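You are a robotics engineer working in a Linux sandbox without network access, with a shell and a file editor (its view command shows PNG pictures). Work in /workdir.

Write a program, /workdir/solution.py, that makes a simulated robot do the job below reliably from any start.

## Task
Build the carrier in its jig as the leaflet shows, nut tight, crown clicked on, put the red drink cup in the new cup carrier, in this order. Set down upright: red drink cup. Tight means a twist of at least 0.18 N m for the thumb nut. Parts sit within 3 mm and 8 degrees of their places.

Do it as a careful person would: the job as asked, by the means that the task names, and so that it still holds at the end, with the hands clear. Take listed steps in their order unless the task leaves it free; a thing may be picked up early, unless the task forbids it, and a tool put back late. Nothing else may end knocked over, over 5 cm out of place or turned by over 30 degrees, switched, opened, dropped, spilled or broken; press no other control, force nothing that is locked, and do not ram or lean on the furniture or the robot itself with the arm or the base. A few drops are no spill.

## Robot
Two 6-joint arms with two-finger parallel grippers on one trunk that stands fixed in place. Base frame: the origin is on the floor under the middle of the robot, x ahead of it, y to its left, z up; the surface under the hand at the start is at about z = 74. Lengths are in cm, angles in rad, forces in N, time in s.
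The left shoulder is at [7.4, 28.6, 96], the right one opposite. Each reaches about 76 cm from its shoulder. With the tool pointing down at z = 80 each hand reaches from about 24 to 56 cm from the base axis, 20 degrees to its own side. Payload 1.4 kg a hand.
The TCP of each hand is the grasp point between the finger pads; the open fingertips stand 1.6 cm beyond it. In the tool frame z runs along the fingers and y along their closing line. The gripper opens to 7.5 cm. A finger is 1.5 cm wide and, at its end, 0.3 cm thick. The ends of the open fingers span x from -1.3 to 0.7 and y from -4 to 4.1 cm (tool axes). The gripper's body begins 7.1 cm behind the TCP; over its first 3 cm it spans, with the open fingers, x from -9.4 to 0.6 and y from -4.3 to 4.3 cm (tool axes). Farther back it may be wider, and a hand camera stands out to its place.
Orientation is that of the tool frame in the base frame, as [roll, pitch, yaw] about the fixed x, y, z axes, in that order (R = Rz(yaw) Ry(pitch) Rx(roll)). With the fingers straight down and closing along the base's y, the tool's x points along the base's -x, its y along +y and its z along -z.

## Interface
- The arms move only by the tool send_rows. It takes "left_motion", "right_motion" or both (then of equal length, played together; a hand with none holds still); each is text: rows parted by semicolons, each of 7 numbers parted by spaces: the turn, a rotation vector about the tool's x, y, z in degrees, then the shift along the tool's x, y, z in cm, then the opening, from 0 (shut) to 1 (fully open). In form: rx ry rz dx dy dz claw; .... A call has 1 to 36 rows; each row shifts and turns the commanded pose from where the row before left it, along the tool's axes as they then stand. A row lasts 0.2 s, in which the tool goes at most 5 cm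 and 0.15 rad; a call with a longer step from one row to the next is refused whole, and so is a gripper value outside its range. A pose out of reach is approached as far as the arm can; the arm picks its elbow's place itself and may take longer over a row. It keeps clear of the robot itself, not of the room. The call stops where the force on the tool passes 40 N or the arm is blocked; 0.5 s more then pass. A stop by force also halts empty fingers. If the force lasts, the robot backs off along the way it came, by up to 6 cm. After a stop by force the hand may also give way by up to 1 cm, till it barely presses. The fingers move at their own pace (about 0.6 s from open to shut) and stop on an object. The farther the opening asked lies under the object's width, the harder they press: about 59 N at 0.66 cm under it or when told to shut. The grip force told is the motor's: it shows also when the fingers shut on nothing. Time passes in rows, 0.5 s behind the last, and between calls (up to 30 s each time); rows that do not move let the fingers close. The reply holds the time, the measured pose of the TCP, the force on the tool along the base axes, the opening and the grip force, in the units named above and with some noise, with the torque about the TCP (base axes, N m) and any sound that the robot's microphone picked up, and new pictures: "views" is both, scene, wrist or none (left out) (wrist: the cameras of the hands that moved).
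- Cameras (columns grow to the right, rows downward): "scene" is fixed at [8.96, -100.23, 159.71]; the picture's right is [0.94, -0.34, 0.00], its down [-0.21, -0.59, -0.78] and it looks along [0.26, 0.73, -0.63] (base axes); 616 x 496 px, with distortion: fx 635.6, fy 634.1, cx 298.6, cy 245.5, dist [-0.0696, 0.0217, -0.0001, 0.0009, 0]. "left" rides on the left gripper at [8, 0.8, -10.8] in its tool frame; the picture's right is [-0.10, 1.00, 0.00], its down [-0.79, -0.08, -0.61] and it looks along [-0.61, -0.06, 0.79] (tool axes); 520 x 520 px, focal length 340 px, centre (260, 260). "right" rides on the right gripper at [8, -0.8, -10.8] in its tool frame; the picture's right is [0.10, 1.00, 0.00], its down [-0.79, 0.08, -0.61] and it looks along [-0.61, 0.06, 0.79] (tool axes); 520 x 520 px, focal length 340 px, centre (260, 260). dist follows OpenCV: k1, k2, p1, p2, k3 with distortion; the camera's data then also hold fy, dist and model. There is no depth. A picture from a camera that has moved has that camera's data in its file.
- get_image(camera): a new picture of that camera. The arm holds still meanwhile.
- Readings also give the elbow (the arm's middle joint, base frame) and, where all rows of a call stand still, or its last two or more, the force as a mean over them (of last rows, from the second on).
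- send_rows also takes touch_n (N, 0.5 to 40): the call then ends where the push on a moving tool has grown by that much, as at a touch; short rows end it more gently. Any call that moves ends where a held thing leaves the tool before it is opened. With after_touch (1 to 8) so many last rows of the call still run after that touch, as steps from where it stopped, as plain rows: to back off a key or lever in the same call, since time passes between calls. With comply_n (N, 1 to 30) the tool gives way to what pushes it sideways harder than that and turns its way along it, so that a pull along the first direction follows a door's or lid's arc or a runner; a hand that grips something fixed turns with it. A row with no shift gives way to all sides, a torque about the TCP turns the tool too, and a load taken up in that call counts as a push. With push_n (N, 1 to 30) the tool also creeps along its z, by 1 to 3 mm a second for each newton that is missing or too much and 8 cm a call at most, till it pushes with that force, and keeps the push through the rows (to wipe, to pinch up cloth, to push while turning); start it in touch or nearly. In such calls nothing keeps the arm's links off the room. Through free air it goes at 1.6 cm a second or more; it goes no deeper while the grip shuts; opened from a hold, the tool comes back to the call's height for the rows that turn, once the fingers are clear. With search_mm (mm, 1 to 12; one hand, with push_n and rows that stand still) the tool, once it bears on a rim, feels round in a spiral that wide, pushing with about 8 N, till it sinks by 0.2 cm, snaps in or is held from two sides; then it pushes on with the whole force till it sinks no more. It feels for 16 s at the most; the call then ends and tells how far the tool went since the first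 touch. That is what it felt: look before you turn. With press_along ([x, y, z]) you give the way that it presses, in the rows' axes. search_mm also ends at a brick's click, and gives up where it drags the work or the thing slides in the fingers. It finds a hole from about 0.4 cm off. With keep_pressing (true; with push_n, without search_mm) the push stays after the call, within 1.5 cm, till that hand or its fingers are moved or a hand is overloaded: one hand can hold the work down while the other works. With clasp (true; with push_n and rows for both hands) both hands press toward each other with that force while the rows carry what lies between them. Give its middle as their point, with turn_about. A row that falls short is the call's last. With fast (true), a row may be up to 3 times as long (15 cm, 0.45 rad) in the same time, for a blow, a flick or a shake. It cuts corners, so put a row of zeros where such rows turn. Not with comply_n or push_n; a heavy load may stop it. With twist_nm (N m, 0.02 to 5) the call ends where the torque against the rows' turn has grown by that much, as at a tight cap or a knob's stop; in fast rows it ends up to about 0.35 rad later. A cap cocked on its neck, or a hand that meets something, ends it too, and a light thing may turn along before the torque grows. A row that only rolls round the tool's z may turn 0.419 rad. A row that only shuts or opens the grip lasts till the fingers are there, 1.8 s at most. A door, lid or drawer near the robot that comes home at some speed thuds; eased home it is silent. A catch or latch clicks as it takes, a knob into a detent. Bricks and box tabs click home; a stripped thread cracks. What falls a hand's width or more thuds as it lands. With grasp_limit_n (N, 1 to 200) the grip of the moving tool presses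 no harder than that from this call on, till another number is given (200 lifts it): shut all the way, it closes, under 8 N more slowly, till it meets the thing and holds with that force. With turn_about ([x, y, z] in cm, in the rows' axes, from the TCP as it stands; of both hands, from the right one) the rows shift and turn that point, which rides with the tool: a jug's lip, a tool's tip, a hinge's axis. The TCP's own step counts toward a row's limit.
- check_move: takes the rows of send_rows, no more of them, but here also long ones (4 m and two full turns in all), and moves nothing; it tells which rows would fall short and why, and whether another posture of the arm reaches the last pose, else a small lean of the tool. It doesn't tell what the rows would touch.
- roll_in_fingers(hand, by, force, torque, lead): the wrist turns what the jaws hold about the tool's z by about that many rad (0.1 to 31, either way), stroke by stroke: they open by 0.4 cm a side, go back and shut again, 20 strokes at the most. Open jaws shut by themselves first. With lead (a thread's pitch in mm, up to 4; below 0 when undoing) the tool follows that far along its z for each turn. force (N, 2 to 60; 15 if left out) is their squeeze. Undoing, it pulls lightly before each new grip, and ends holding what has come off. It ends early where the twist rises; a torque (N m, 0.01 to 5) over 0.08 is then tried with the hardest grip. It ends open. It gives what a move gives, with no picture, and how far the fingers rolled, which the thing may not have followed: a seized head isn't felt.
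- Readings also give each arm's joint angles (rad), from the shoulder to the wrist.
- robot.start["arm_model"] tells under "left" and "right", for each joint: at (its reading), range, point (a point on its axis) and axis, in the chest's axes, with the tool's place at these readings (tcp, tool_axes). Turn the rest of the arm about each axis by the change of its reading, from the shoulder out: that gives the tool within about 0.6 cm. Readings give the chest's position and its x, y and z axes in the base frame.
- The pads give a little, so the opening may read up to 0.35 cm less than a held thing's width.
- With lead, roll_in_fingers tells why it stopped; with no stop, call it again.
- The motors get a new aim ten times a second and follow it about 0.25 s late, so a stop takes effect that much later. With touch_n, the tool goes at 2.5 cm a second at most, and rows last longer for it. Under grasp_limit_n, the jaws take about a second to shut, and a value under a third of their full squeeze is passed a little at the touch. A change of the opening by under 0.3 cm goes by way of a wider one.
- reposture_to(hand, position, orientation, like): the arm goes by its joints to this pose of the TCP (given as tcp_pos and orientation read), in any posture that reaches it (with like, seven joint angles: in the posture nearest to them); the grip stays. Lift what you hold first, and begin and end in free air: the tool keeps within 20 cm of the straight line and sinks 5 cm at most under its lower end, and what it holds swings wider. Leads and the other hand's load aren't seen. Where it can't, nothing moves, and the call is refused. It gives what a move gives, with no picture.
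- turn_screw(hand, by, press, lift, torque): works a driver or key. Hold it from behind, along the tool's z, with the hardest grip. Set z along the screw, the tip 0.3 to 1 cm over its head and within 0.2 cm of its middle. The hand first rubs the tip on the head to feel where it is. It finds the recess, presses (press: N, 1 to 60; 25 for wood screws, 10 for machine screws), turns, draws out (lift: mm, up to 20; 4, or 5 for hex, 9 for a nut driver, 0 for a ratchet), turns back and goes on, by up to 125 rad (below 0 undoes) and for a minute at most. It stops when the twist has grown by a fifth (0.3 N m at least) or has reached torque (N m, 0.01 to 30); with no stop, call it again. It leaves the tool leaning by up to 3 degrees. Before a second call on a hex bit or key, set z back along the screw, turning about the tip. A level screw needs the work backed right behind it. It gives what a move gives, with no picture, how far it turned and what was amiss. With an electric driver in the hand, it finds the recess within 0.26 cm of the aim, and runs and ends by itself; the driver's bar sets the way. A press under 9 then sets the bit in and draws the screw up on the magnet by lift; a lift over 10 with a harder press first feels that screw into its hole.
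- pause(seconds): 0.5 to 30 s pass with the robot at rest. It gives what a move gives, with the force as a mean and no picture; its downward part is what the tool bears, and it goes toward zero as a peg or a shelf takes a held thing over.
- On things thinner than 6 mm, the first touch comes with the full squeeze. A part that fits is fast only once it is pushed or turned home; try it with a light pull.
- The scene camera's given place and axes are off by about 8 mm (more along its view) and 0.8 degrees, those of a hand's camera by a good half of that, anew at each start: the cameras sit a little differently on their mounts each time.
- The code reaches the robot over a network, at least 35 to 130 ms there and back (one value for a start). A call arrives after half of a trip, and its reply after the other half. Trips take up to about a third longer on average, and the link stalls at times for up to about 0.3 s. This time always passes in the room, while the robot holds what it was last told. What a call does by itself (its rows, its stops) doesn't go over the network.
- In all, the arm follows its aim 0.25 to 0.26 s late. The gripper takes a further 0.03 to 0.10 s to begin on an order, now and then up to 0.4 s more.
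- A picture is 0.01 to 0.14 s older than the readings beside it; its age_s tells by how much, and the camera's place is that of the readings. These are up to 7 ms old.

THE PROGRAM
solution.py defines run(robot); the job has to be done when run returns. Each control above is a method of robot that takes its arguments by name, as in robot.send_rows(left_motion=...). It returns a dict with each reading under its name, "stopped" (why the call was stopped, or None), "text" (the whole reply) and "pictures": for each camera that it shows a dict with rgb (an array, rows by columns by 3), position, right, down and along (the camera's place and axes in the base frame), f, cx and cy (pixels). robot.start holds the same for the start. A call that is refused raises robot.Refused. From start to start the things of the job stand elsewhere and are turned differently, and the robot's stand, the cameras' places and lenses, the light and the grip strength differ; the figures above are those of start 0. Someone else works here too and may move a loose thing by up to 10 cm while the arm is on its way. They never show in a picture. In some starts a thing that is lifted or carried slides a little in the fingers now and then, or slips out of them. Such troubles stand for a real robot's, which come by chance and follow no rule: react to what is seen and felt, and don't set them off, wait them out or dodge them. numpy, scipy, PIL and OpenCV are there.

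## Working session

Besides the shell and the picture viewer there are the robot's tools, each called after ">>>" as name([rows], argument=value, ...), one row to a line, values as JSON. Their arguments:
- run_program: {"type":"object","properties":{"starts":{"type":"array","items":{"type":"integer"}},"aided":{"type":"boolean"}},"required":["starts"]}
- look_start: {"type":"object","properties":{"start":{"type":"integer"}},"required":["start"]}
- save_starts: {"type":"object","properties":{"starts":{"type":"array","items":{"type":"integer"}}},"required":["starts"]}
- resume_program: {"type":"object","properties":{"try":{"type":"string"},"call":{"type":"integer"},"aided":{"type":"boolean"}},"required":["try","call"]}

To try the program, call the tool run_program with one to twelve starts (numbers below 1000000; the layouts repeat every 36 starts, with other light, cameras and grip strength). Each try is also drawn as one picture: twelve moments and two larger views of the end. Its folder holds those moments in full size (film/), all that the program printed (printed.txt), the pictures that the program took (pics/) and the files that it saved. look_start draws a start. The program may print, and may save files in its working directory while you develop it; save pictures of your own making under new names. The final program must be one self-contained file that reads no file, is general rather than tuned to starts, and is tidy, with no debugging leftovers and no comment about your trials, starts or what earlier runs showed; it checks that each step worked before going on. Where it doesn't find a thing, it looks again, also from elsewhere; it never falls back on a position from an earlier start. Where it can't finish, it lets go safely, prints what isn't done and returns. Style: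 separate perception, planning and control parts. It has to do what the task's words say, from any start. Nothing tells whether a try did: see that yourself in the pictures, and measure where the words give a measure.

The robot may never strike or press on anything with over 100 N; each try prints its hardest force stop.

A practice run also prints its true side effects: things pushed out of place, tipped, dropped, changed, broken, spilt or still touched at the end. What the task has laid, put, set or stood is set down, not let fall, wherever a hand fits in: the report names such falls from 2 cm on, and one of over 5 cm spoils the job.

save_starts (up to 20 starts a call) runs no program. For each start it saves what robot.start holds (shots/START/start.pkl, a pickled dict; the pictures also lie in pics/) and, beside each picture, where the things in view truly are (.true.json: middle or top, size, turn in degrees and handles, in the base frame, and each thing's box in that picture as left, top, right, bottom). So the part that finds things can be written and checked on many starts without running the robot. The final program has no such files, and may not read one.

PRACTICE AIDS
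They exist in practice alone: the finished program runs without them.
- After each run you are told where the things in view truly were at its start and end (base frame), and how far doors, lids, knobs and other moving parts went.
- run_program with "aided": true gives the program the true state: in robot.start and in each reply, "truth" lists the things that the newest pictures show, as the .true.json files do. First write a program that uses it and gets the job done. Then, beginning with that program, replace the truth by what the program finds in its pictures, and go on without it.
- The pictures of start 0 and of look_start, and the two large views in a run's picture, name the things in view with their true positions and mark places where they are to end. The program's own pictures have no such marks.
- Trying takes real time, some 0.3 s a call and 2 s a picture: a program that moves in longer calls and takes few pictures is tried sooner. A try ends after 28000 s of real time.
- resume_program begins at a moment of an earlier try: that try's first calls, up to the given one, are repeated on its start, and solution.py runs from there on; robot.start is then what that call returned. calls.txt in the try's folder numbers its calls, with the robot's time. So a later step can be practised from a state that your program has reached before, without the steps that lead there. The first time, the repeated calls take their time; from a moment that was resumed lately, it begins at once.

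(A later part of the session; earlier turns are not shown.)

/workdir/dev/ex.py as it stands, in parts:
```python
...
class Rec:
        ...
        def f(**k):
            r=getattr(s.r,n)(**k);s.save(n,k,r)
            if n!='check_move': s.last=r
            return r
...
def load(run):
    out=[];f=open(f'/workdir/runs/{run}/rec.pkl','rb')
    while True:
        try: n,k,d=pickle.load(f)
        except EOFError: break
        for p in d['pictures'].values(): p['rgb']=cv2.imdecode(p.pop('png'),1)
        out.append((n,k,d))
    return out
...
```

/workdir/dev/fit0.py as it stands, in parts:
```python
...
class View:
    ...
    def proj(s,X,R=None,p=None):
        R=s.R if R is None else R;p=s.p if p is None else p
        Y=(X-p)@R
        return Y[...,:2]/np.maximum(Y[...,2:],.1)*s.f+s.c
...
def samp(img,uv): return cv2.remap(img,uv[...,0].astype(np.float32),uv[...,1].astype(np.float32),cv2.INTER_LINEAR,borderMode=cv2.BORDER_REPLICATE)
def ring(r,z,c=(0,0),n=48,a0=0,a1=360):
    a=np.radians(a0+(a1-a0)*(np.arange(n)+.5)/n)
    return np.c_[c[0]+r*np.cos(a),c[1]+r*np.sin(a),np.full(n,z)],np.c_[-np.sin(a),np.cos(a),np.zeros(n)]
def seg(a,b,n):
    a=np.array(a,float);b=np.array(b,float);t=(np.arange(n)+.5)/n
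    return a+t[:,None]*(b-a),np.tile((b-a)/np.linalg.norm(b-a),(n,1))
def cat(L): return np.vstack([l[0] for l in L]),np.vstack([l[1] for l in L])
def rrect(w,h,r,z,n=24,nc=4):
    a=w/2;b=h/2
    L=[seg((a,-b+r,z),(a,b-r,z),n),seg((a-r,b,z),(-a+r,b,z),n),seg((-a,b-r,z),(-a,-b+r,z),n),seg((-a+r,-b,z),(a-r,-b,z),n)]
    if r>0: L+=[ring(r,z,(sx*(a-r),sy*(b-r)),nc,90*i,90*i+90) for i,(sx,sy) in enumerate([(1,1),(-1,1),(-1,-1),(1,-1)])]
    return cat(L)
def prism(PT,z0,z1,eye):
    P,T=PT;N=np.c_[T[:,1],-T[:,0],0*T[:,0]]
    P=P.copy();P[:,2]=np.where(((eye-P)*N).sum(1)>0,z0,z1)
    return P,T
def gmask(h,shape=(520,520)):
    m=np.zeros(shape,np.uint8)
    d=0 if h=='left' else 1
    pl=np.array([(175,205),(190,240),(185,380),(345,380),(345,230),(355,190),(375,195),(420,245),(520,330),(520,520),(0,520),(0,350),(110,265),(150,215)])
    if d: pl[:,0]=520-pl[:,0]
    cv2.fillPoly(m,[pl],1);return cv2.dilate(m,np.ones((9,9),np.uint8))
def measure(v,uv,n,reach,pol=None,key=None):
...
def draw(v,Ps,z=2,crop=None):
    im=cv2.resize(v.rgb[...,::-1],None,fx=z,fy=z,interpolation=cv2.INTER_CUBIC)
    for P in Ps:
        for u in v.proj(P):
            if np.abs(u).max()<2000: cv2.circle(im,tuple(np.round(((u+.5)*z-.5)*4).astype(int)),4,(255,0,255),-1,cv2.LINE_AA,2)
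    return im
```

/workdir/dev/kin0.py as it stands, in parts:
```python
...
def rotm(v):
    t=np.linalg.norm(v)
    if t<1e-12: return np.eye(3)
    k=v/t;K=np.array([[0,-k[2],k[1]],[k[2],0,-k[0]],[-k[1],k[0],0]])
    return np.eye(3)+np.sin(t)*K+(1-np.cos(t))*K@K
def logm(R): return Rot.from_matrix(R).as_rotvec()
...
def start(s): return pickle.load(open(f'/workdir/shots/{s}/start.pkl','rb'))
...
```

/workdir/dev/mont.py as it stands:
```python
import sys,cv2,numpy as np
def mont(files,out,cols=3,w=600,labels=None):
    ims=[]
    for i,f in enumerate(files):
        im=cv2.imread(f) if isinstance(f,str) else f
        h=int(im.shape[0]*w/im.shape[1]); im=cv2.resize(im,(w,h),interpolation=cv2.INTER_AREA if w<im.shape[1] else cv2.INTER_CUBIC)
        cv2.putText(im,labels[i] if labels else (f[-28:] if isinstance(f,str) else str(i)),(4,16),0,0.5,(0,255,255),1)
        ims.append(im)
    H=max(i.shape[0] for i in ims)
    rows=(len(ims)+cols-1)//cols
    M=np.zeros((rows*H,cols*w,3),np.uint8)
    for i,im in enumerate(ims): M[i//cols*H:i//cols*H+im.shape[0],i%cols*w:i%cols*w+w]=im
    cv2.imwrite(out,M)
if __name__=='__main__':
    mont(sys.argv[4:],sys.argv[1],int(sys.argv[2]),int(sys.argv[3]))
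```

View /workdir/dev/m1.png

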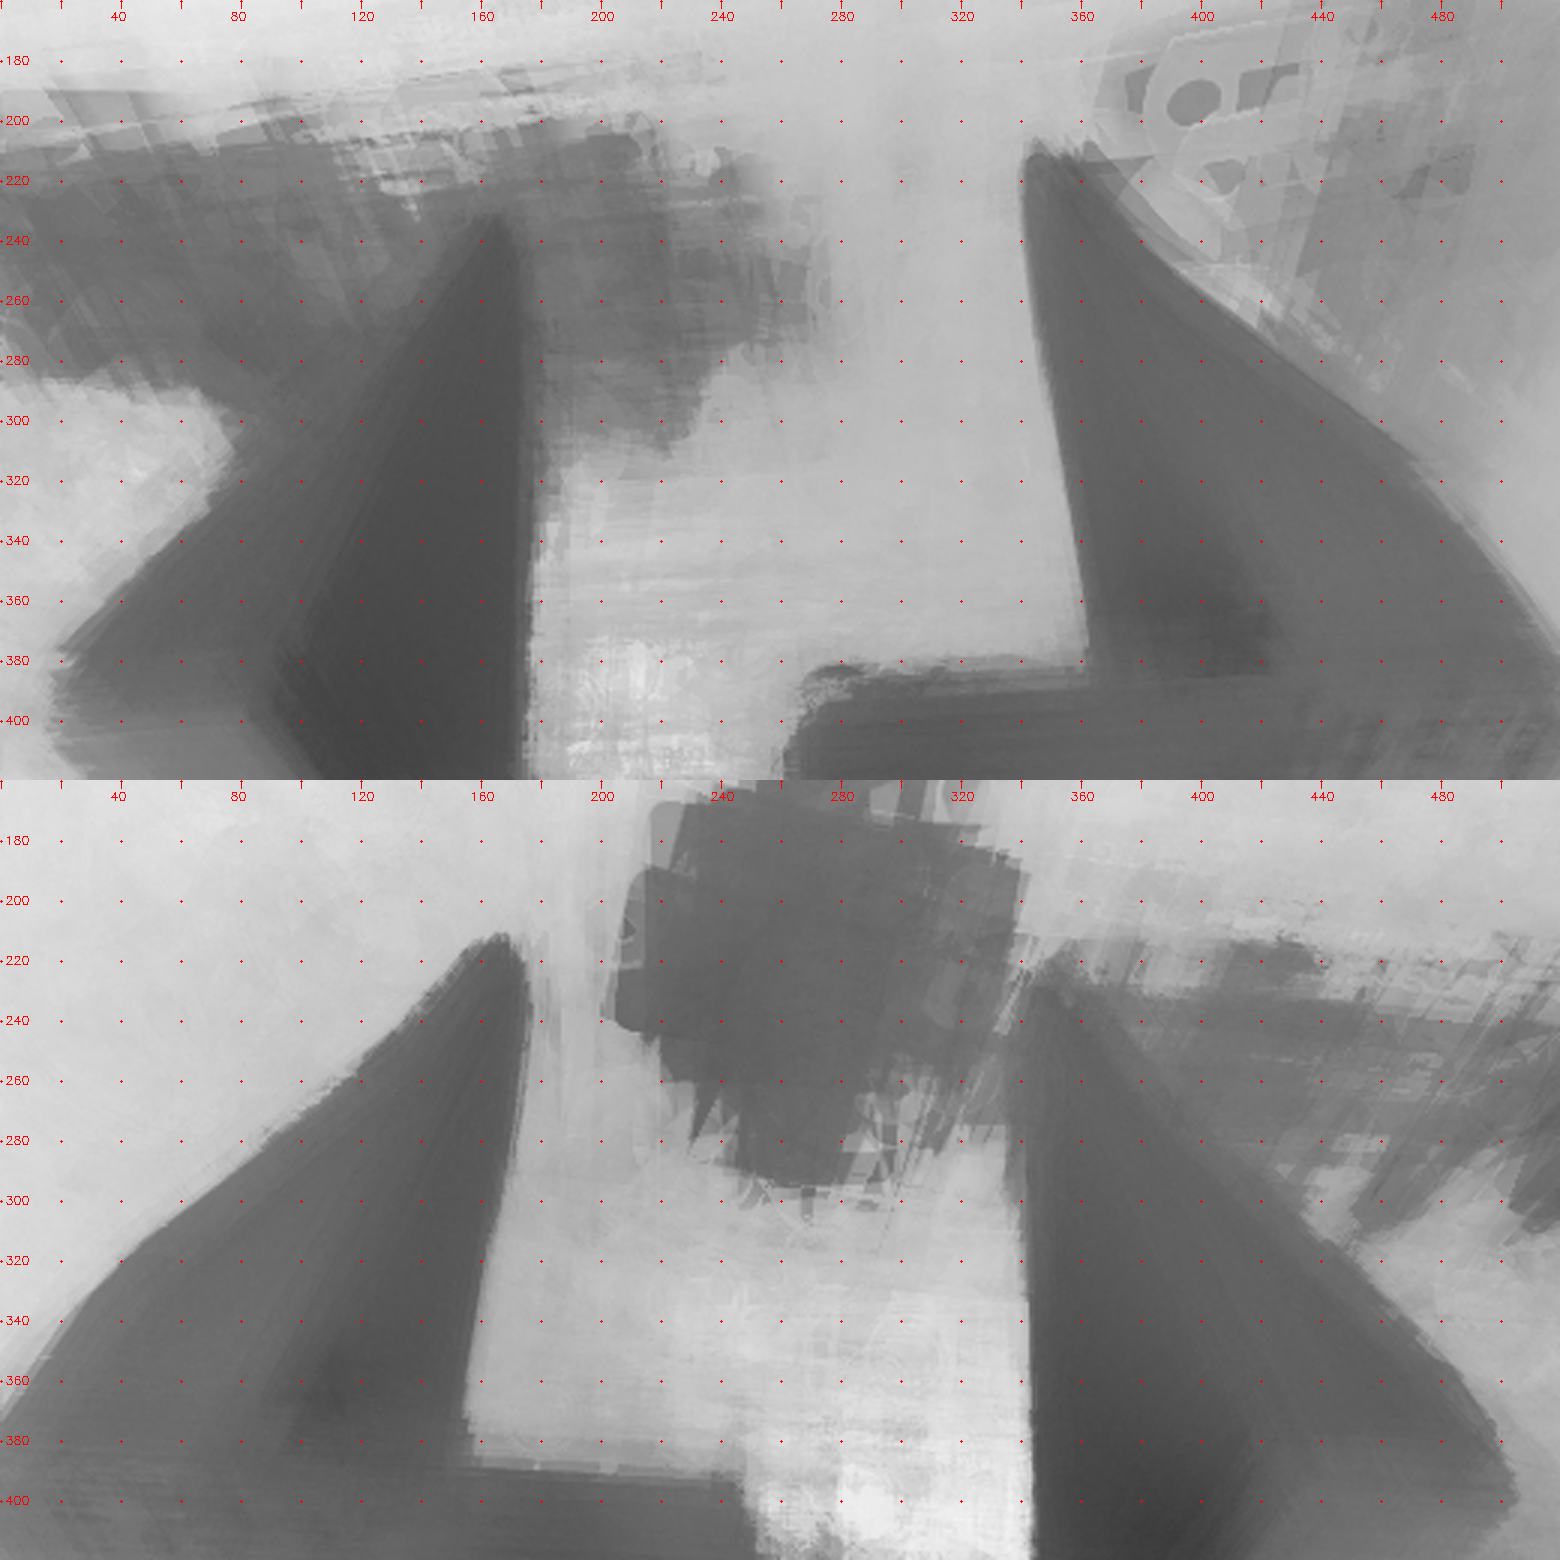

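```bash
cd /workdir; cat > dev/shape0.py <<'E'
# bundle adjustment of run 005 views on simple outlines, to get camera poses
from fit0 import *
from mont import mont
D=load('005_start0');cal=pickle.load(open('/workdir/dev/cal2.pkl','rb'))
def mk(i):
    d=D[i][2];h=list(d['pictures'])[0];v=View(d['pictures'][h]);K=Kin(D[0][2],h);x=cal[h]
    q=np.array(d[h+'_joint angles'])[J];p0,R0=K.fk(q);p,R=K.fk(q+x[:6]);dR=R@R0.T
    Rc=dR@v.R0;pc=p+dR@(v.p0-p0);v.R=v.R0=Rc@rotm(x[6:9]);v.p=v.p0=pc+Rc@x[9:12];v.m=gmask(h);v.i=i
    I=np.log(v.img+8);v.k={'blue':(I[...,2]-I[...,0])*3,'warm':(I[...,0]-I[...,2])*3,'light':I[...,1]*3,'dark':-I[...,1]*3,'green':(2*I[...,1]-I[...,0]-I[...,2])*2,'red':(I[...,0]-I[...,1])*2}
    return v
def ball(z,R=4.3,w=2.6):
    a=np.degrees(np.arcsin(w/R));x=np.sqrt(R*R-w*w)
    return cat([seg((x,w,z),(-x,w,z),14),seg((-x,-w,z),(x,-w,z),14),ring(R,z,n=10,a0=-a,a1=a),ring(R,z,n=10,a0=180-a,a1=180+a)])
p=dict(jx=39.5,jy=0,ja=-90,jh=1.5,jr=1.,bx=43.8,by=25.2,ba=-93,br=1.,cx=45.3,cy=-19.1,ca=-92,sx=48.4,sy=32,sr=5.,sh=.3,hx=48.6,hy=18.2,hr=5.35,hh=4.,wx=36.6,wy=32.1,wa=-93,wR=4.3,ww=2.6,wh=1.,wd=2.6,wr=.88,wa1=2.35,wb1=1.85,kx=47.3,ky=-21.2,kr=4.8,gx=38.4,gy=-15.3,gr=1.6,gi=.45,mx=-6.,my=-7.,m2=-5.,mr=.9)
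sig={k:.1 for k in p};sig.update(jx=.01,jy=.01,ja=.1,ba=.4,ca=.4,wa=.4,sx=.5,sr=.3,jr=.3,br=.3,mx=2,my=2,m2=1,wd=.3)
def objs(p,eye):
    out=[]
    def add(name,x,y,z,a,f,key):
        R=rotm(np.array([0,0,np.radians(a)]));o=np.array([x,y,z]);P,T=f((eye-o)@R);out.append((name,P@R.T+o,T@R.T,key))
    add('jig',p['jx'],p['jy'],74,p['ja'],lambda e:prism(rrect(15,15,p['jr'],0),0,p['jh'],e),'blue')
    add('b',p['bx'],p['by'],74,p['ba'],lambda e:prism(rrect(26,24,p['br'],0,36),0,1.2,e),'dark')
    add('c',p['cx'],p['cy'],74,p['ca'],lambda e:prism(rrect(15,24,p['br'],0,30),0,1.2,e),'dark')
    add('s',p['sx'],p['sy'],75.2,0,lambda e:prism(ring(p['sr'],0),0,p['sh'],e),'warm')
    add('h',p['hx'],p['hy'],75.2,0,lambda e:prism(ring(p['hr'],0),0,p['hh'],e),'light')
    add('h',p['hx'],p['hy'],75.2,0,lambda e:ring(p['hr'],p['hh']),'light')
    add('w',p['wx'],p['wy'],75.2,p['wa'],lambda e:ball(p['wh'],p['wR'],p['ww']),'light')
    add('w',p['wx'],p['wy'],75.2,p['wa'],lambda e:cat([ring(p['wr'],p['wh'],(s*p['wd'],0),16) for s in(1,-1)]+[rrect(p['wa1'],p['wb1'],0,p['wh'],5)]),'dark')
    add('g',p['gx'],p['gy'],76,0,lambda e:prism(ring(p['gr'],0,n=24),0,.4,e),'green')
    return out
ids=list(range(7,31))+list(range(37,48))+[49,50]
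V=[mk(i) for i in ids];names=list(p);p0=dict(p)
for reach in (20,12,8,5,3,2,2):
    M=[]
    for v in V:
        O=objs(p,v.p);m=[]
        for name,P,T,key in O:
            uv=v.proj(P);t=v.proj(P+.01*T)-uv;t/=np.linalg.norm(t,axis=1)[:,None]+1e-9;n=np.c_[-t[:,1],t[:,0]]
            uv=np.clip(uv,-999,999);s,sc=measure(v,uv,n,reach,np.ones(len(P)),v.k[key]);me=uv+s[:,None]*n
            ok=(sc>8)&(me.min(1)>3)&(me.max(1)<516)&(((P-v.p)@v.R)[:,2]>5);ok[ok]&=v.m[me[ok,1].astype(int),me[ok,0].astype(int)]==0
            m.append((me,n,ok))
        M.append([np.concatenate(a) for a in zip(*m)])
    def rv(k,x,pp):
        v=V[k];me,n,ok=M[k];P=np.vstack([o[1] for o in objs(pp,v.p)])
        return ((v.proj(P[ok],rotm(x[:3])@v.R0,v.p0+x[3:])-me[ok])*n[ok]).sum(1)
    for it in range(3):
        ns=len(names);H=np.zeros((ns+6*len(V),)*2);g=np.zeros(len(H));allr=[]
        for k,v in enumerate(V):
            x=np.r_[logm(v.R@v.R0.T),v.p-v.p0];r=rv(k,x,p);allr.append(r)
            Jm=[(rv(k,x+1e-4*e,p)-r)/1e-4 for e in np.eye(6)];idx=list(ns+6*k+np.arange(6))
            if reach<8:
                Jm+=[(rv(k,x,{**p,n:p[n]+1e-4})-r)/1e-4 for n in names];idx+=list(range(ns))
            Jm=np.array(Jm).T;Jm[np.abs(Jm).max(1)>3000]=0;w=1/(1+(r/(reach/5))**2)**2/.25
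            H[np.ix_(idx,idx)]+=Jm.T@(Jm*w[:,None]);g[idx]-=Jm.T@(w*r)
            s=np.r_[[.01]*3,[.4]*3];ii=idx[:6];H[ii,ii]+=1/s**2;g[ii]-=x/s**2
        for j,n in enumerate(names): H[j,j]+=1/sig[n]**2;g[j]-=(p[n]-p0[n])/sig[n]**2
        d=np.linalg.solve(H,g)
        for j,n in enumerate(names): p[n]+=d[j]
        for k,v in enumerate(V):
            x=np.r_[logm(v.R@v.R0.T),v.p-v.p0]+d[ns+6*k:ns+6*k+6];v.R=rotm(x[:3])@v.R0;v.p=v.p0+x[3:]
print({k:round(float(x),3) for k,x in p.items()})
print([(v.i,len(r),round(float(np.median(np.abs(r))),2)) for v,r in zip(V,allr)])
pickle.dump(([(v.i,v.R,v.p) for v in V],p),open('/workdir/dev/shape0.pkl','wb'))
mont([draw(v,[o[1][((o[1]-v.p)@v.R)[:,2]>5] for o in objs(p,v.p)],1)[:330] for v in V if v.i in(12,13,18,19,21,24,25,28,29,44,46,49)],'/workdir/dev/m1.png',3,520)
E
time python3 dev/shape0.py
```

```text
{'jx': 39.498, 'jy': 0.005, 'ja': -89.994, 'jh': 1.504, 'jr': 1.012, 'bx': 43.709, 'by': 25.31, 'ba': -92.543, 'br': 0.816, 'cx': 45.292, 'cy': -19.148, 'ca': -92.072, 'sx': 48.071, 'sy': 32.15, 'sr': 4.987, 'sh': 0.424, 'hx': 48.635, 'hy': 18.269, 'hr': 5.368, 'hh': 3.949, 'wx': 36.494, 'wy': 32.145, 'wa': -92.524, 'wR': 4.315, 'ww': 2.618, 'wh': 0.979, 'wd': 2.61, 'wr': 0.835, 'wa1': 2.298, 'wb1': 1.684, 'kx': 47.3, 'ky': -21.2, 'kr': 4.8, 'gx': 38.409, 'gy': -15.37, 'gr': 1.575, 'gi': 0.45, 'mx': -6.0, 'my': -7.0, 'm2': -5.0, 'mr': 0.9}
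[(7, 203, 0.07), (8, 187, 0.1), (9, 101, 0.06), (10, 165, 0.07), (11, 228, 0.12), (12, 171, 0.07), (13, 151, 0.09), (14, 150, 0.08), (15, 124, 0.08), (16, 291, 0.07), (17, 143, 0.17), (18, 104, 0.25), (19, 220, 0.18), (20, 79, 0.18), (21, 146, 0.11), (22, 12, 0.22), (23, 157, 0.22), (24, 143, 0.16), (25, 96, 0.12), (26, 104, 0.08), (27, 210, 0.15), (28, 199, 0.09), (29, 344, 0.16), (30, 188, 0.14), (37, 262, 0.09), (38, 181, 0.08), (39, 143, 0.06), (40, 339, 0.15), (41, 247, 0.14), (42, 293, 0.17), (43, 165, 0.13), (44, 164, 0.12), (45, 150, 0.06), (46, 83, 0.24), (47, 88, 0.03), (49, 51, 0.05), (50, 39, 0.09)]
real	0m32.875s
user	0m38.651s
sys	0m0.579s
```

View /workdir/dev/m1.png

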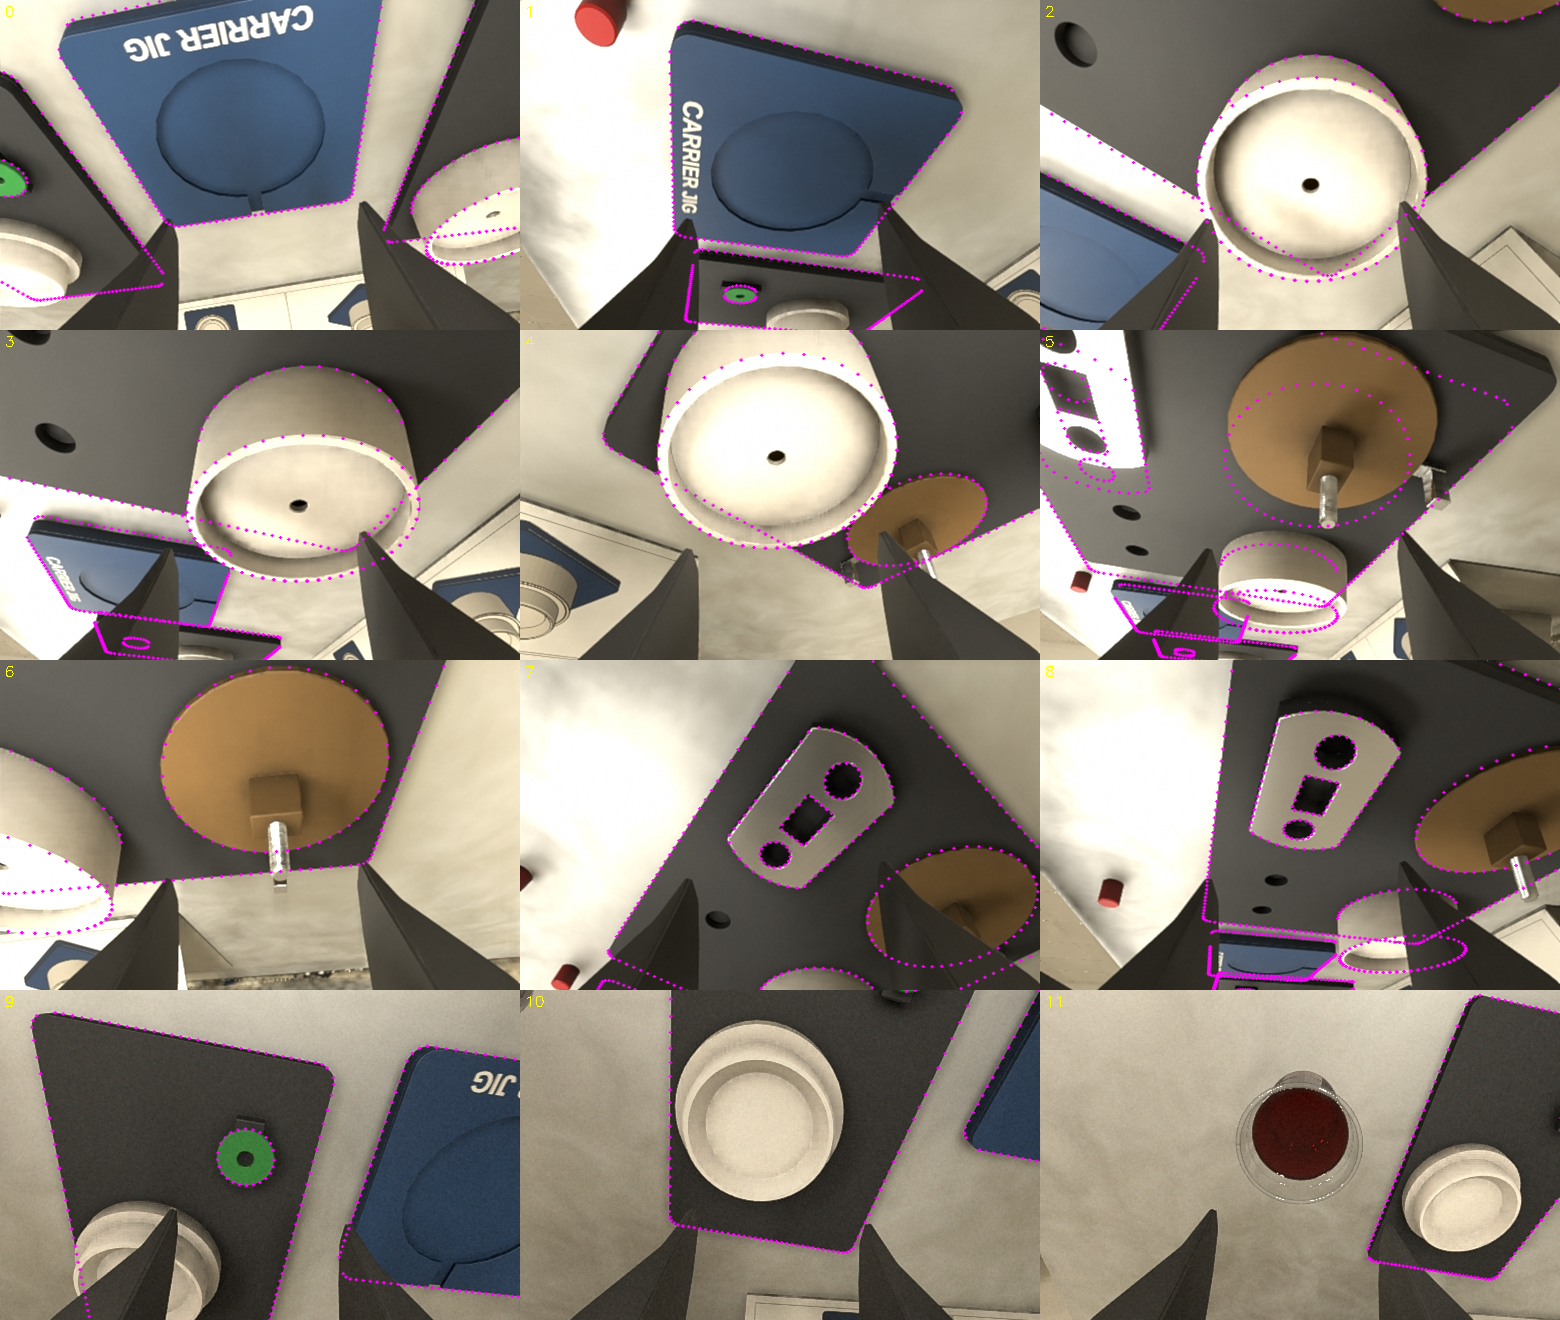

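```bash
cd /workdir; cat > dev/shape1.py <<'E'
from fit0 import *
from mont import mont
from scipy.ndimage import maximum_filter
D=load('005_start0');C,p=pickle.load(open('/workdir/dev/shape0.pkl','rb'))
V={}
for i,R,pp in C:
    d=D[i][2];h=list(d['pictures'])[0];v=View(d['pictures'][h]);v.R=R;v.p=pp;v.m=gmask(h).astype(np.float32);V[i]=v
    g=np.sqrt(v.img+4);v.gx=cv2.Sobel(g,-1,1,0)/8;v.gy=cv2.Sobel(g,-1,0,1)/8
def emap(c,ids,rs,zs,cap=.25):
    E=np.zeros((len(zs),len(rs)));W=E.copy()+1e-6
    a=np.linspace(0,2*np.pi,72,endpoint=False);U=np.c_[np.cos(a),np.sin(a),0*a];T=np.c_[-U[:,1],U[:,0],0*a]
    for i in ids:
        v=V[i]
        for j,z in enumerate(zs):
            P=np.array(c)+rs[:,None,None]*U+[0,0,z];uv=v.proj(P);t=v.proj(P+.01*T)-uv;t/=np.linalg.norm(t,axis=2,keepdims=True)
            g=np.linalg.norm(samp(v.gx,uv)*t[...,1:]-samp(v.gy,uv)*t[...,:1],axis=2)
            ok=(samp(v.m,uv)==0)&(uv.min(2)>2)&(uv.max(2)<517)
            E[j]+=(g/(g+cap)*ok).sum(1);W[j]+=ok.sum(1)
    E/=W;pk=(E==maximum_filter(E,(13,7)));o=sorted([(round(float(E[j,k]),2),round(float(rs[k]),2),round(float(zs[j]),2)) for j,k in zip(*np.nonzero(pk))])[::-1][:9]
    return E,o
if __name__=='__main__':
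    ims=[]
    for n,c,ids,r1,z1 in [('shell',(p['hx'],p['hy'],75.2),[17,18,19,20,21],5.8,4.6),('crown',(47.3,-21.25,75.2),[44,45,46,47,49,50,40,41],5.4,4.2),('sole',(p['sx'],p['sy'],75.2),[23,25,26,28,29,30,21],5.4,5.6),('jig',(39.5,0,74),[7,8,9,10,11,12,13,37,38,39,40,41],6,2),('washer',(p['gx'],p['gy'],76),[44,45,47,8,11,37,38,39],2,1),('cup',(42.2,-36.3,74),[49,50],4.4,9)]:
        E,o=emap(c,ids,np.arange(.2,r1,.02),np.arange(-.4,z1,.03));print(n,o)
        im=cv2.applyColorMap((255*(E[::-1]-E.min())/(E.max()-E.min())).astype(np.uint8),cv2.COLORMAP_INFERNO);ims.append(cv2.resize(im,None,fx=2,fy=3))
    H=max(i.shape[0] for i in ims)
    cv2.imwrite('/workdir/dev/m1.png',np.hstack([np.pad(i,((H-i.shape[0],0),(0,8),(0,0))) for i in (ims[0],ims[1],ims[5])]))
E
time python3 dev/shape1.py
```

```text
shell [(0.94, 0.42, 2.48), (0.93, 0.32, 2.33), (0.82, 4.96, 3.92), (0.8, 5.38, 3.92), (0.63, 4.46, 2.87), (0.59, 4.94, 2.48), (0.58, 4.64, 3.11), (0.58, 4.5, 3.35), (0.57, 5.46, 1.85)]
crown [(0.78, 4.06, 3.65), (0.7, 3.88, 3.92), (0.68, 4.9, 1.52), (0.6, 4.88, 0.17), (0.6, 4.42, 3.23), (0.53, 3.0, 2.69), (0.52, 4.74, 2.87), (0.52, 4.74, 2.45), (0.51, 4.98, 2.69)]
sole [(0.84, 5.06, 0.35), (0.75, 0.42, 2.66), (0.73, 0.34, 5.03), (0.65, 0.4, 4.13), (0.61, 0.46, 3.59), (0.61, 0.26, 4.28), (0.48, 1.1, 2.63), (0.46, 0.82, 2.45), (0.44, 1.42, 0.65)]
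jig [(0.78, 5.2, 1.43), (0.6, 4.94, 1.61), (0.49, 4.9, 0.98), (0.17, 3.72, -0.4), (0.16, 3.62, -0.31), (0.16, 3.48, -0.4), (0.16, 0.62, 1.04), (0.16, 0.6, 1.76), (0.16, 0.5, 1.7)]
washer [(0.9, 0.46, 0.35), (0.88, 1.6, 0.35), (0.6, 1.96, -0.19)]
cup [(0.76, 3.24, 6.11), (0.74, 3.4, 5.99), (0.63, 3.9, 8.24), (0.61, 0.3, 5.0), (0.6, 0.2, 8.09), (0.58, 2.94, 0.62), (0.58, 2.78, 0.35), (0.56, 3.0, 1.28), (0.56, 2.84, 7.28)]
real	0m21.169s
user	0m20.791s
sys	0m0.556s
```

View /workdir/dev/m1.png

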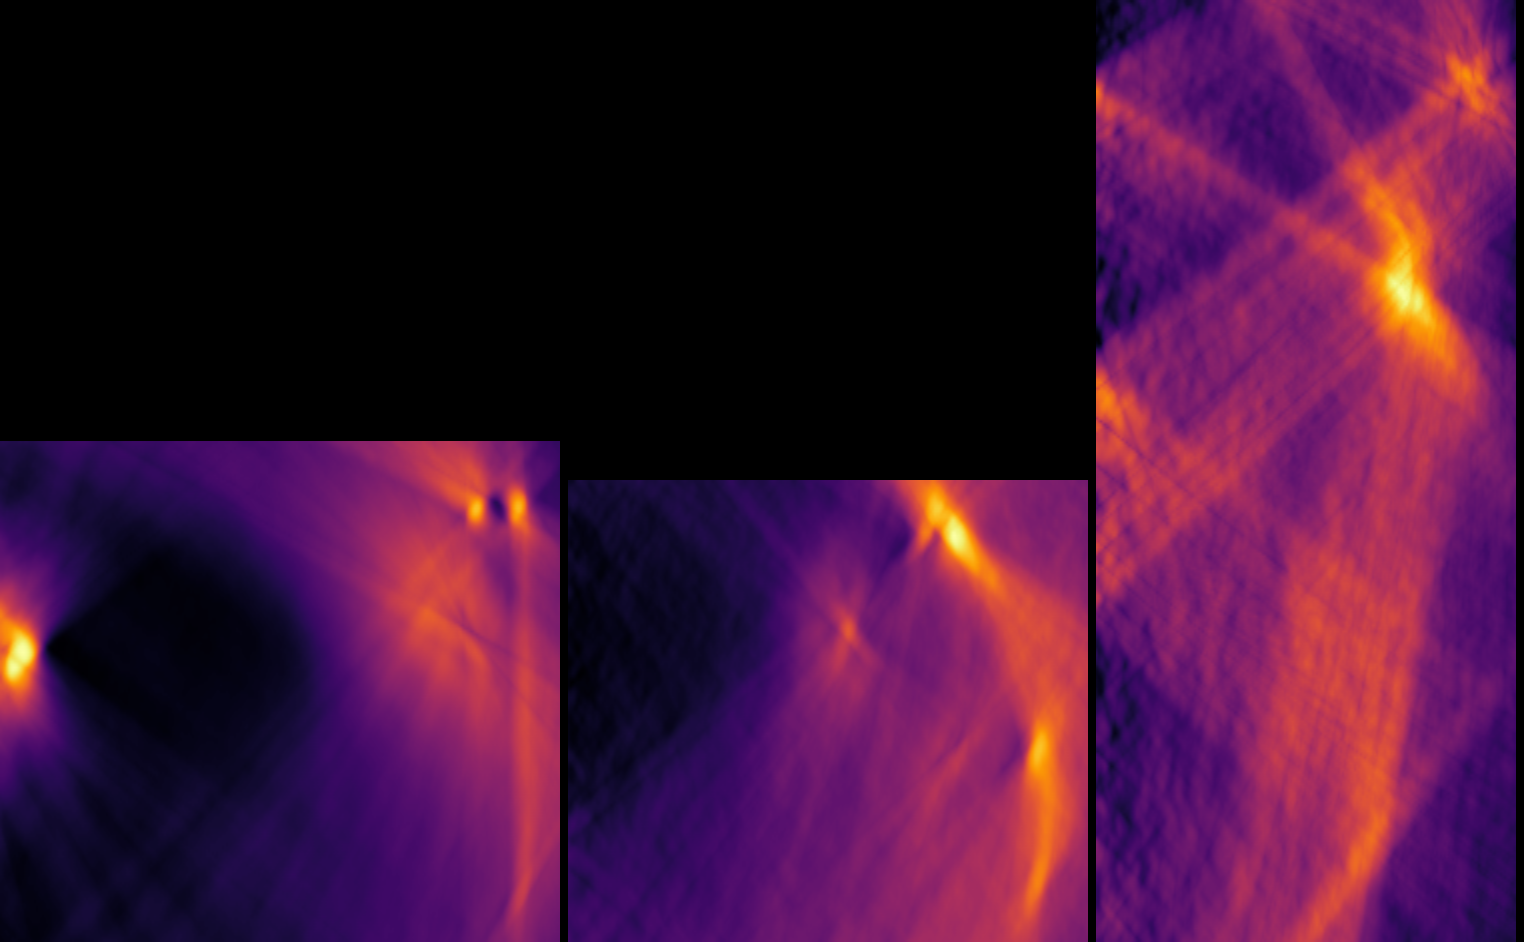

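```bash
cd /workdir; cat > dev/shape2.py <<'E'
from shape1 import *
def rect(v,c,yaw,z,x0,x1,y0,y1,s):
    R=rotm(np.array([0,0,np.radians(yaw)]));xs=np.arange(x0,x1,1/s);ys=np.arange(y1,y0,-1/s)
    X,Y=np.meshgrid(xs,ys);P=np.stack([X,Y,0*X],-1)@R.T+[c[0],c[1],z]
    im=cv2.remap(v.rgb[...,::-1].copy(),v.proj(P).astype(np.float32),None,cv2.INTER_CUBIC)
    for x in np.arange(np.ceil(x0*2)/2,x1,.5):
        for y in np.arange(np.ceil(y0*2)/2,y1,.5):
            cv2.circle(im,(int(round((x-x0)*s)),int(round((y1-y)*s))),2 if x%1==0 and y%1==0 else 1,(0,0,255) if x and y else (0,255,0),-1)
    return im
if __name__=='__main__':
    def st(im): 
        a=im.astype(float);return np.clip((a-110)*2.0,0,255).astype(np.uint8)
    a=st(V[47].rgb[50:260,150:370,::-1]);b=st(cv2.imread('/workdir/runs/004_start6/pics/014_right.png')[20:230,275:495]);c=st(cv2.imread('/workdir/runs/004_start6/pics/001_right.png')[150:250,190:295])
    S=(p['sx'],p['sy'])
    mont([a,b,c,rect(V[25],S,-2.5,75.2+2.65,-2,2,-2,2,130),rect(V[26],S,-2.5,75.2+2.65,-2,2,-2,2,130),rect(V[23],S,-2.5,75.2+2.65,-2,2,-2,2,130),rect(V[26],S,-2.5,75.2+.35,4,8,-2,2,130),rect(V[20],S,-2.5,75.2+.35,4,8,-2,2,130),rect(V[8],(39.5,0),0,75.5,4,8,-2,2,130)],'/workdir/dev/m1.png',3,520)
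E
python3 dev/shape2.py
```

```text
(no output)
```

View /workdir/dev/m1.png

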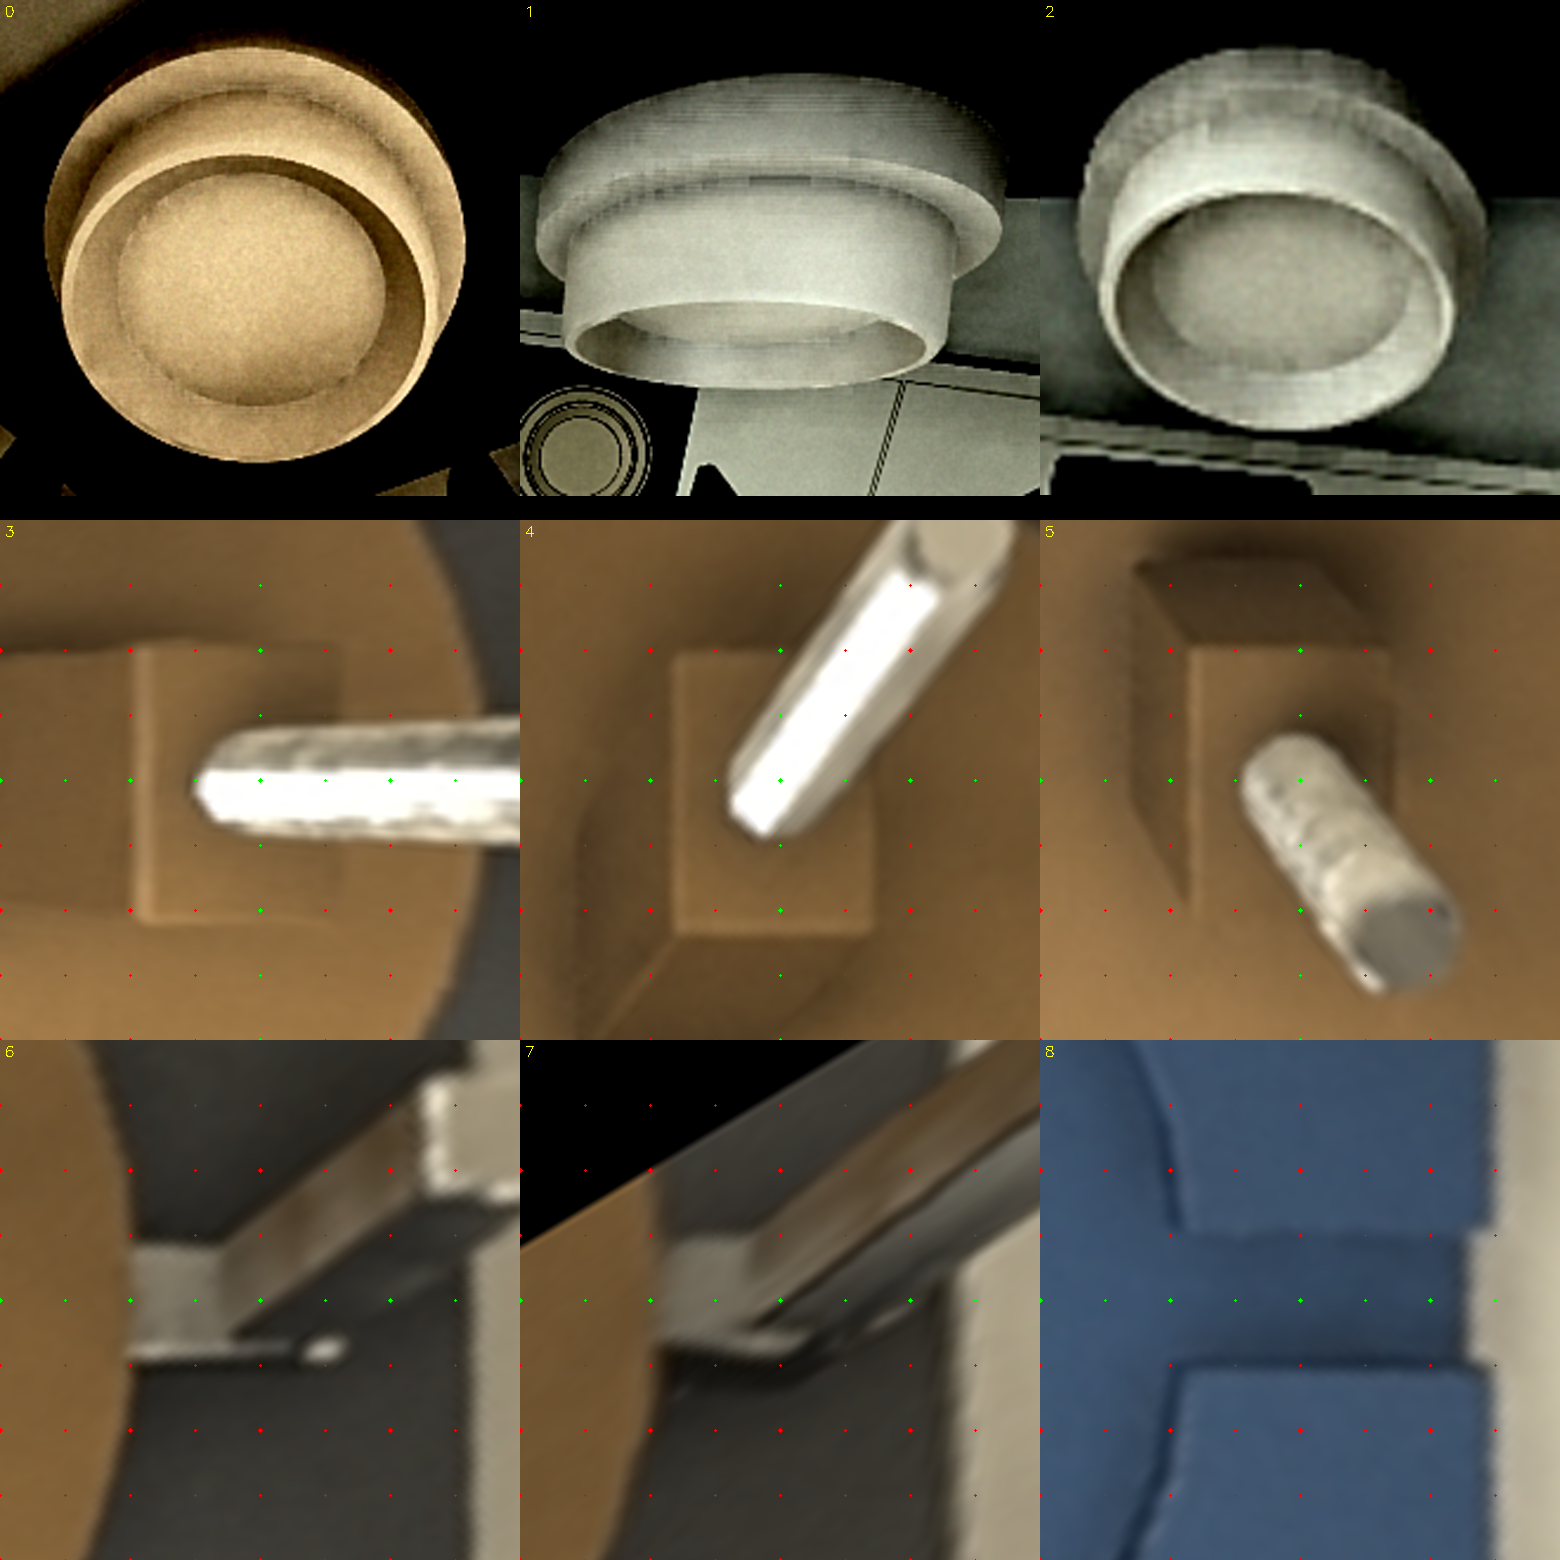

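```bash
cd /workdir; cat > dev/fing.py <<'E'
from fit0 import *
from mont import mont
D=load('005_start0')
Rm=Rot.from_matrix(np.array([[.0975,.9952,0],[-.7869,.0772,-.6122],[-.6093,.0596,.7907]]).T).as_matrix();pm=np.array([7.97,-.78,-10.77])
def mkv(pic,h,w):
    pic=dict(pic)
    if h=='left': pic['rgb']=pic['rgb'][:,::-1].copy()
    v=View(pic);v.w=w;v.key=-np.log(v.img[...,1]+8)*4;return v
G=[[mkv(D[i][2]['pictures'][h],h,D[i][2][h+'_width']) for i in ids] for h,ids in (('left',[2,3,4,5,6,7,12,16,26]),('right',[32,33,34,35,36,49,50,52]))]
for s in range(1,36):
    d=start(s)
    for h in('left','right'): G.append([mkv(d['pictures'][h],h,d[h+'_width'])])
def bp(uv,ax,val):
    d=Rm@np.r_[(np.array(uv)-259.5)/340,1];return pm+d*(val-pm[ax])/d[ax]
# chain per finger: outer base -> apex -> inner base ; stored relative to pad plane
A=[bp(u,0,x) for u,x in [((28,328),.6),((132,246),.6),((164,211),.2)]]+[bp(u,1,-3.76) for u in [(172,213),(174,232),(171,280),(157,372)]]
B=[bp(u,0,x) for u,x in [((490,368),.6),((385,263),.6),((354,226),.2)]]+[bp(u,1,3.76) for u in [(347,226),(341,246),(342,300),(343,385)]]
X=np.array([A,B]);X[0,:,1]+=3.76;X[1,:,1]-=3.76;X0=X.copy();print(X)
NS=[12,10,2,4,8,8]
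def pts(X,w):
    out=[]
    for f,sg in enumerate((-1,1)):
        C=X[f]+[0,sg*w/2,0]
        for k in range(6):
            P,T=seg(C[k],C[k+1],NS[k]);out.append((P,T*-sg))
    return cat(out)
def pr(P,x): 
    Y=(P-pm-x[3:])@(rotm(x[:3])@Rm);return Y[:,:2]/Y[:,2:]*340+259.5
xs=np.zeros((len(G),6));sg=np.r_[[.005]*3,[.25]*3]
for reach in (22,16,10,7,5,3,2,2):
    M=[]
    for g,x in zip(G,xs):
        m=[]
        for v in g:
            P,T=pts(X,v.w);uv=pr(P,x);t=pr(P+.01*T,x)-uv;t/=np.linalg.norm(t,axis=1)[:,None];n=np.c_[t[:,1],-t[:,0]]
            s,sc=measure(v,uv,n,reach,np.ones(len(P)),v.key);ok=sc>15
            if v.w<1: ok&=np.tile(np.arange(44)<22,2)
            m.append((uv+s[:,None]*n,n,ok))
        M.append(m)
    def rv(k,x,X): return np.concatenate([((pr(pts(X,v.w)[0],x)-me)*n).sum(1)[ok] for v,(me,n,ok) in zip(G[k],M[k])])
    for it in range(2):
        ns=X.size;H=np.zeros((ns+6*len(G),)*2);g=np.zeros(len(H));R=[]
        for k,x in enumerate(xs):
            r=rv(k,x,X);R.append(r);Jm=[(rv(k,x+1e-4*e,X)-r)/1e-4 for e in np.eye(6)];idx=list(ns+6*k+np.arange(6))
            if reach<12: Jm+=[(rv(k,x,X+1e-4*e.reshape(X.shape))-r)/1e-4 for e in np.eye(ns)];idx+=list(range(ns))
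            Jm=np.array(Jm).T;w=1/(1+(r/(reach/4))**2)**2/.5
            H[np.ix_(idx,idx)]+=Jm.T@(Jm*w[:,None]);g[idx]-=Jm.T@(w*r);ii=idx[:6];H[ii,ii]+=1/sg**2;g[ii]-=x/sg**2
        ii=np.arange(ns);H[ii,ii]+=1/.15**2;g[ii]-=(X-X0).ravel()/.15**2
        d=np.linalg.solve(H,g);X+=d[:ns].reshape(X.shape);xs+=d[ns:].reshape(-1,6)
print(X);med=np.array([np.median(np.abs(r)) for r in R]);print(med,np.array([len(r) for r in R]));print('mount mean',xs.mean(0),'std',np.degrees(xs.std(0)[:3]),xs.std(0)[3:],np.abs(xs[:,3:]).max(0));print(xs[:2])
ims=[]
for k,j in((0,0),(0,2),(1,1),(1,4),(5,0),(10,0)):
    v=G[k][j];v.R=rotm(xs[k,:3])@Rm;v.p=pm+xs[k,3:];ims.append(draw(v,[pts(X,v.w)[0]],1)[170:420])
mont(ims,'/workdir/dev/m1.png',3,520)
E
time python3 dev/fing.py
```

```text
[[[ 0.6  -2.34 -4.87]
  [ 0.6  -0.82 -1.  ]
  [ 0.2  -0.44  2.24]
  [ 0.39  0.    1.82]
  [-0.66  0.    1.95]
  [-2.47  0.    0.76]
  [-4.5   0.   -2.61]]

 [[ 0.6   2.5  -5.25]
  [ 0.6   0.88 -0.83]
  [ 0.2   0.52  2.33]
  [ 0.51  0.    1.77]
  [-0.56  0.    1.77]
  [-1.97  0.   -0.27]
  [-3.99  0.   -3.06]]]
[[[ 0.57 -2.31 -4.89]
  [ 0.54 -0.71 -0.99]
  [ 0.43 -0.26  1.95]
  [ 0.46  0.04  1.75]
  [-0.57  0.04  1.75]
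  [-1.96  0.01  0.42]
  [-4.43 -0.13 -2.67]]

 [[ 0.61  2.51 -5.24]
  [ 0.57  0.8  -1.  ]
  [ 0.41  0.41  1.99]
  [ 0.48  0.06  1.71]
  [-0.56  0.05  1.68]
  [-1.96  0.05  0.07]
  [-4.34  0.19 -2.75]]]
[0.1  0.1  0.06 0.07 0.08 0.12 0.07 0.08 0.2  0.07 0.08 0.06 0.12 0.07 0.04 0.09 0.08 0.07 0.08 0.11 0.08 0.06 0.09 0.14 0.09 0.06 0.09 0.05 0.1  0.07 0.11 0.06 0.06
 0.16 0.09 0.07 0.09 0.18 0.05 0.35 0.07 0.06 0.08 0.05 0.08 0.08 0.12 0.06 0.05 0.06 0.07 0.06 0.06 0.1  0.05 0.06 0.09 0.06 0.17 0.08 0.07 0.09 0.17 0.11 0.09 0.08
 0.12 0.06 0.09 0.1  0.11 0.07] [541 497  66  85  44  81  74  77  33  69  69  67  46  74  65  71  45  79  58  44  83  79  68  60  65  70  59  53  54  56  68  69  70  16  76  81  51  49  59  44  70  63
  68  75  60  56  44  64  72  55  58  60  73  64  64  65  62  79  62  65  67  53  34  73  70  82  55  59  48  45  65  56]
mount mean [ 0.   -0.    0.   -0.03 -0.02  0.04] std [0.22 0.16 0.15] [0.36 0.23 0.45] [0.77 0.64 1.04]
[[-0.    0.   -0.   -0.72  0.25  0.52]
 [ 0.01 -0.    0.    0.64  0.09 -0.38]]
real	0m14.861s
user	0m16.249s
sys	0m0.700s
```

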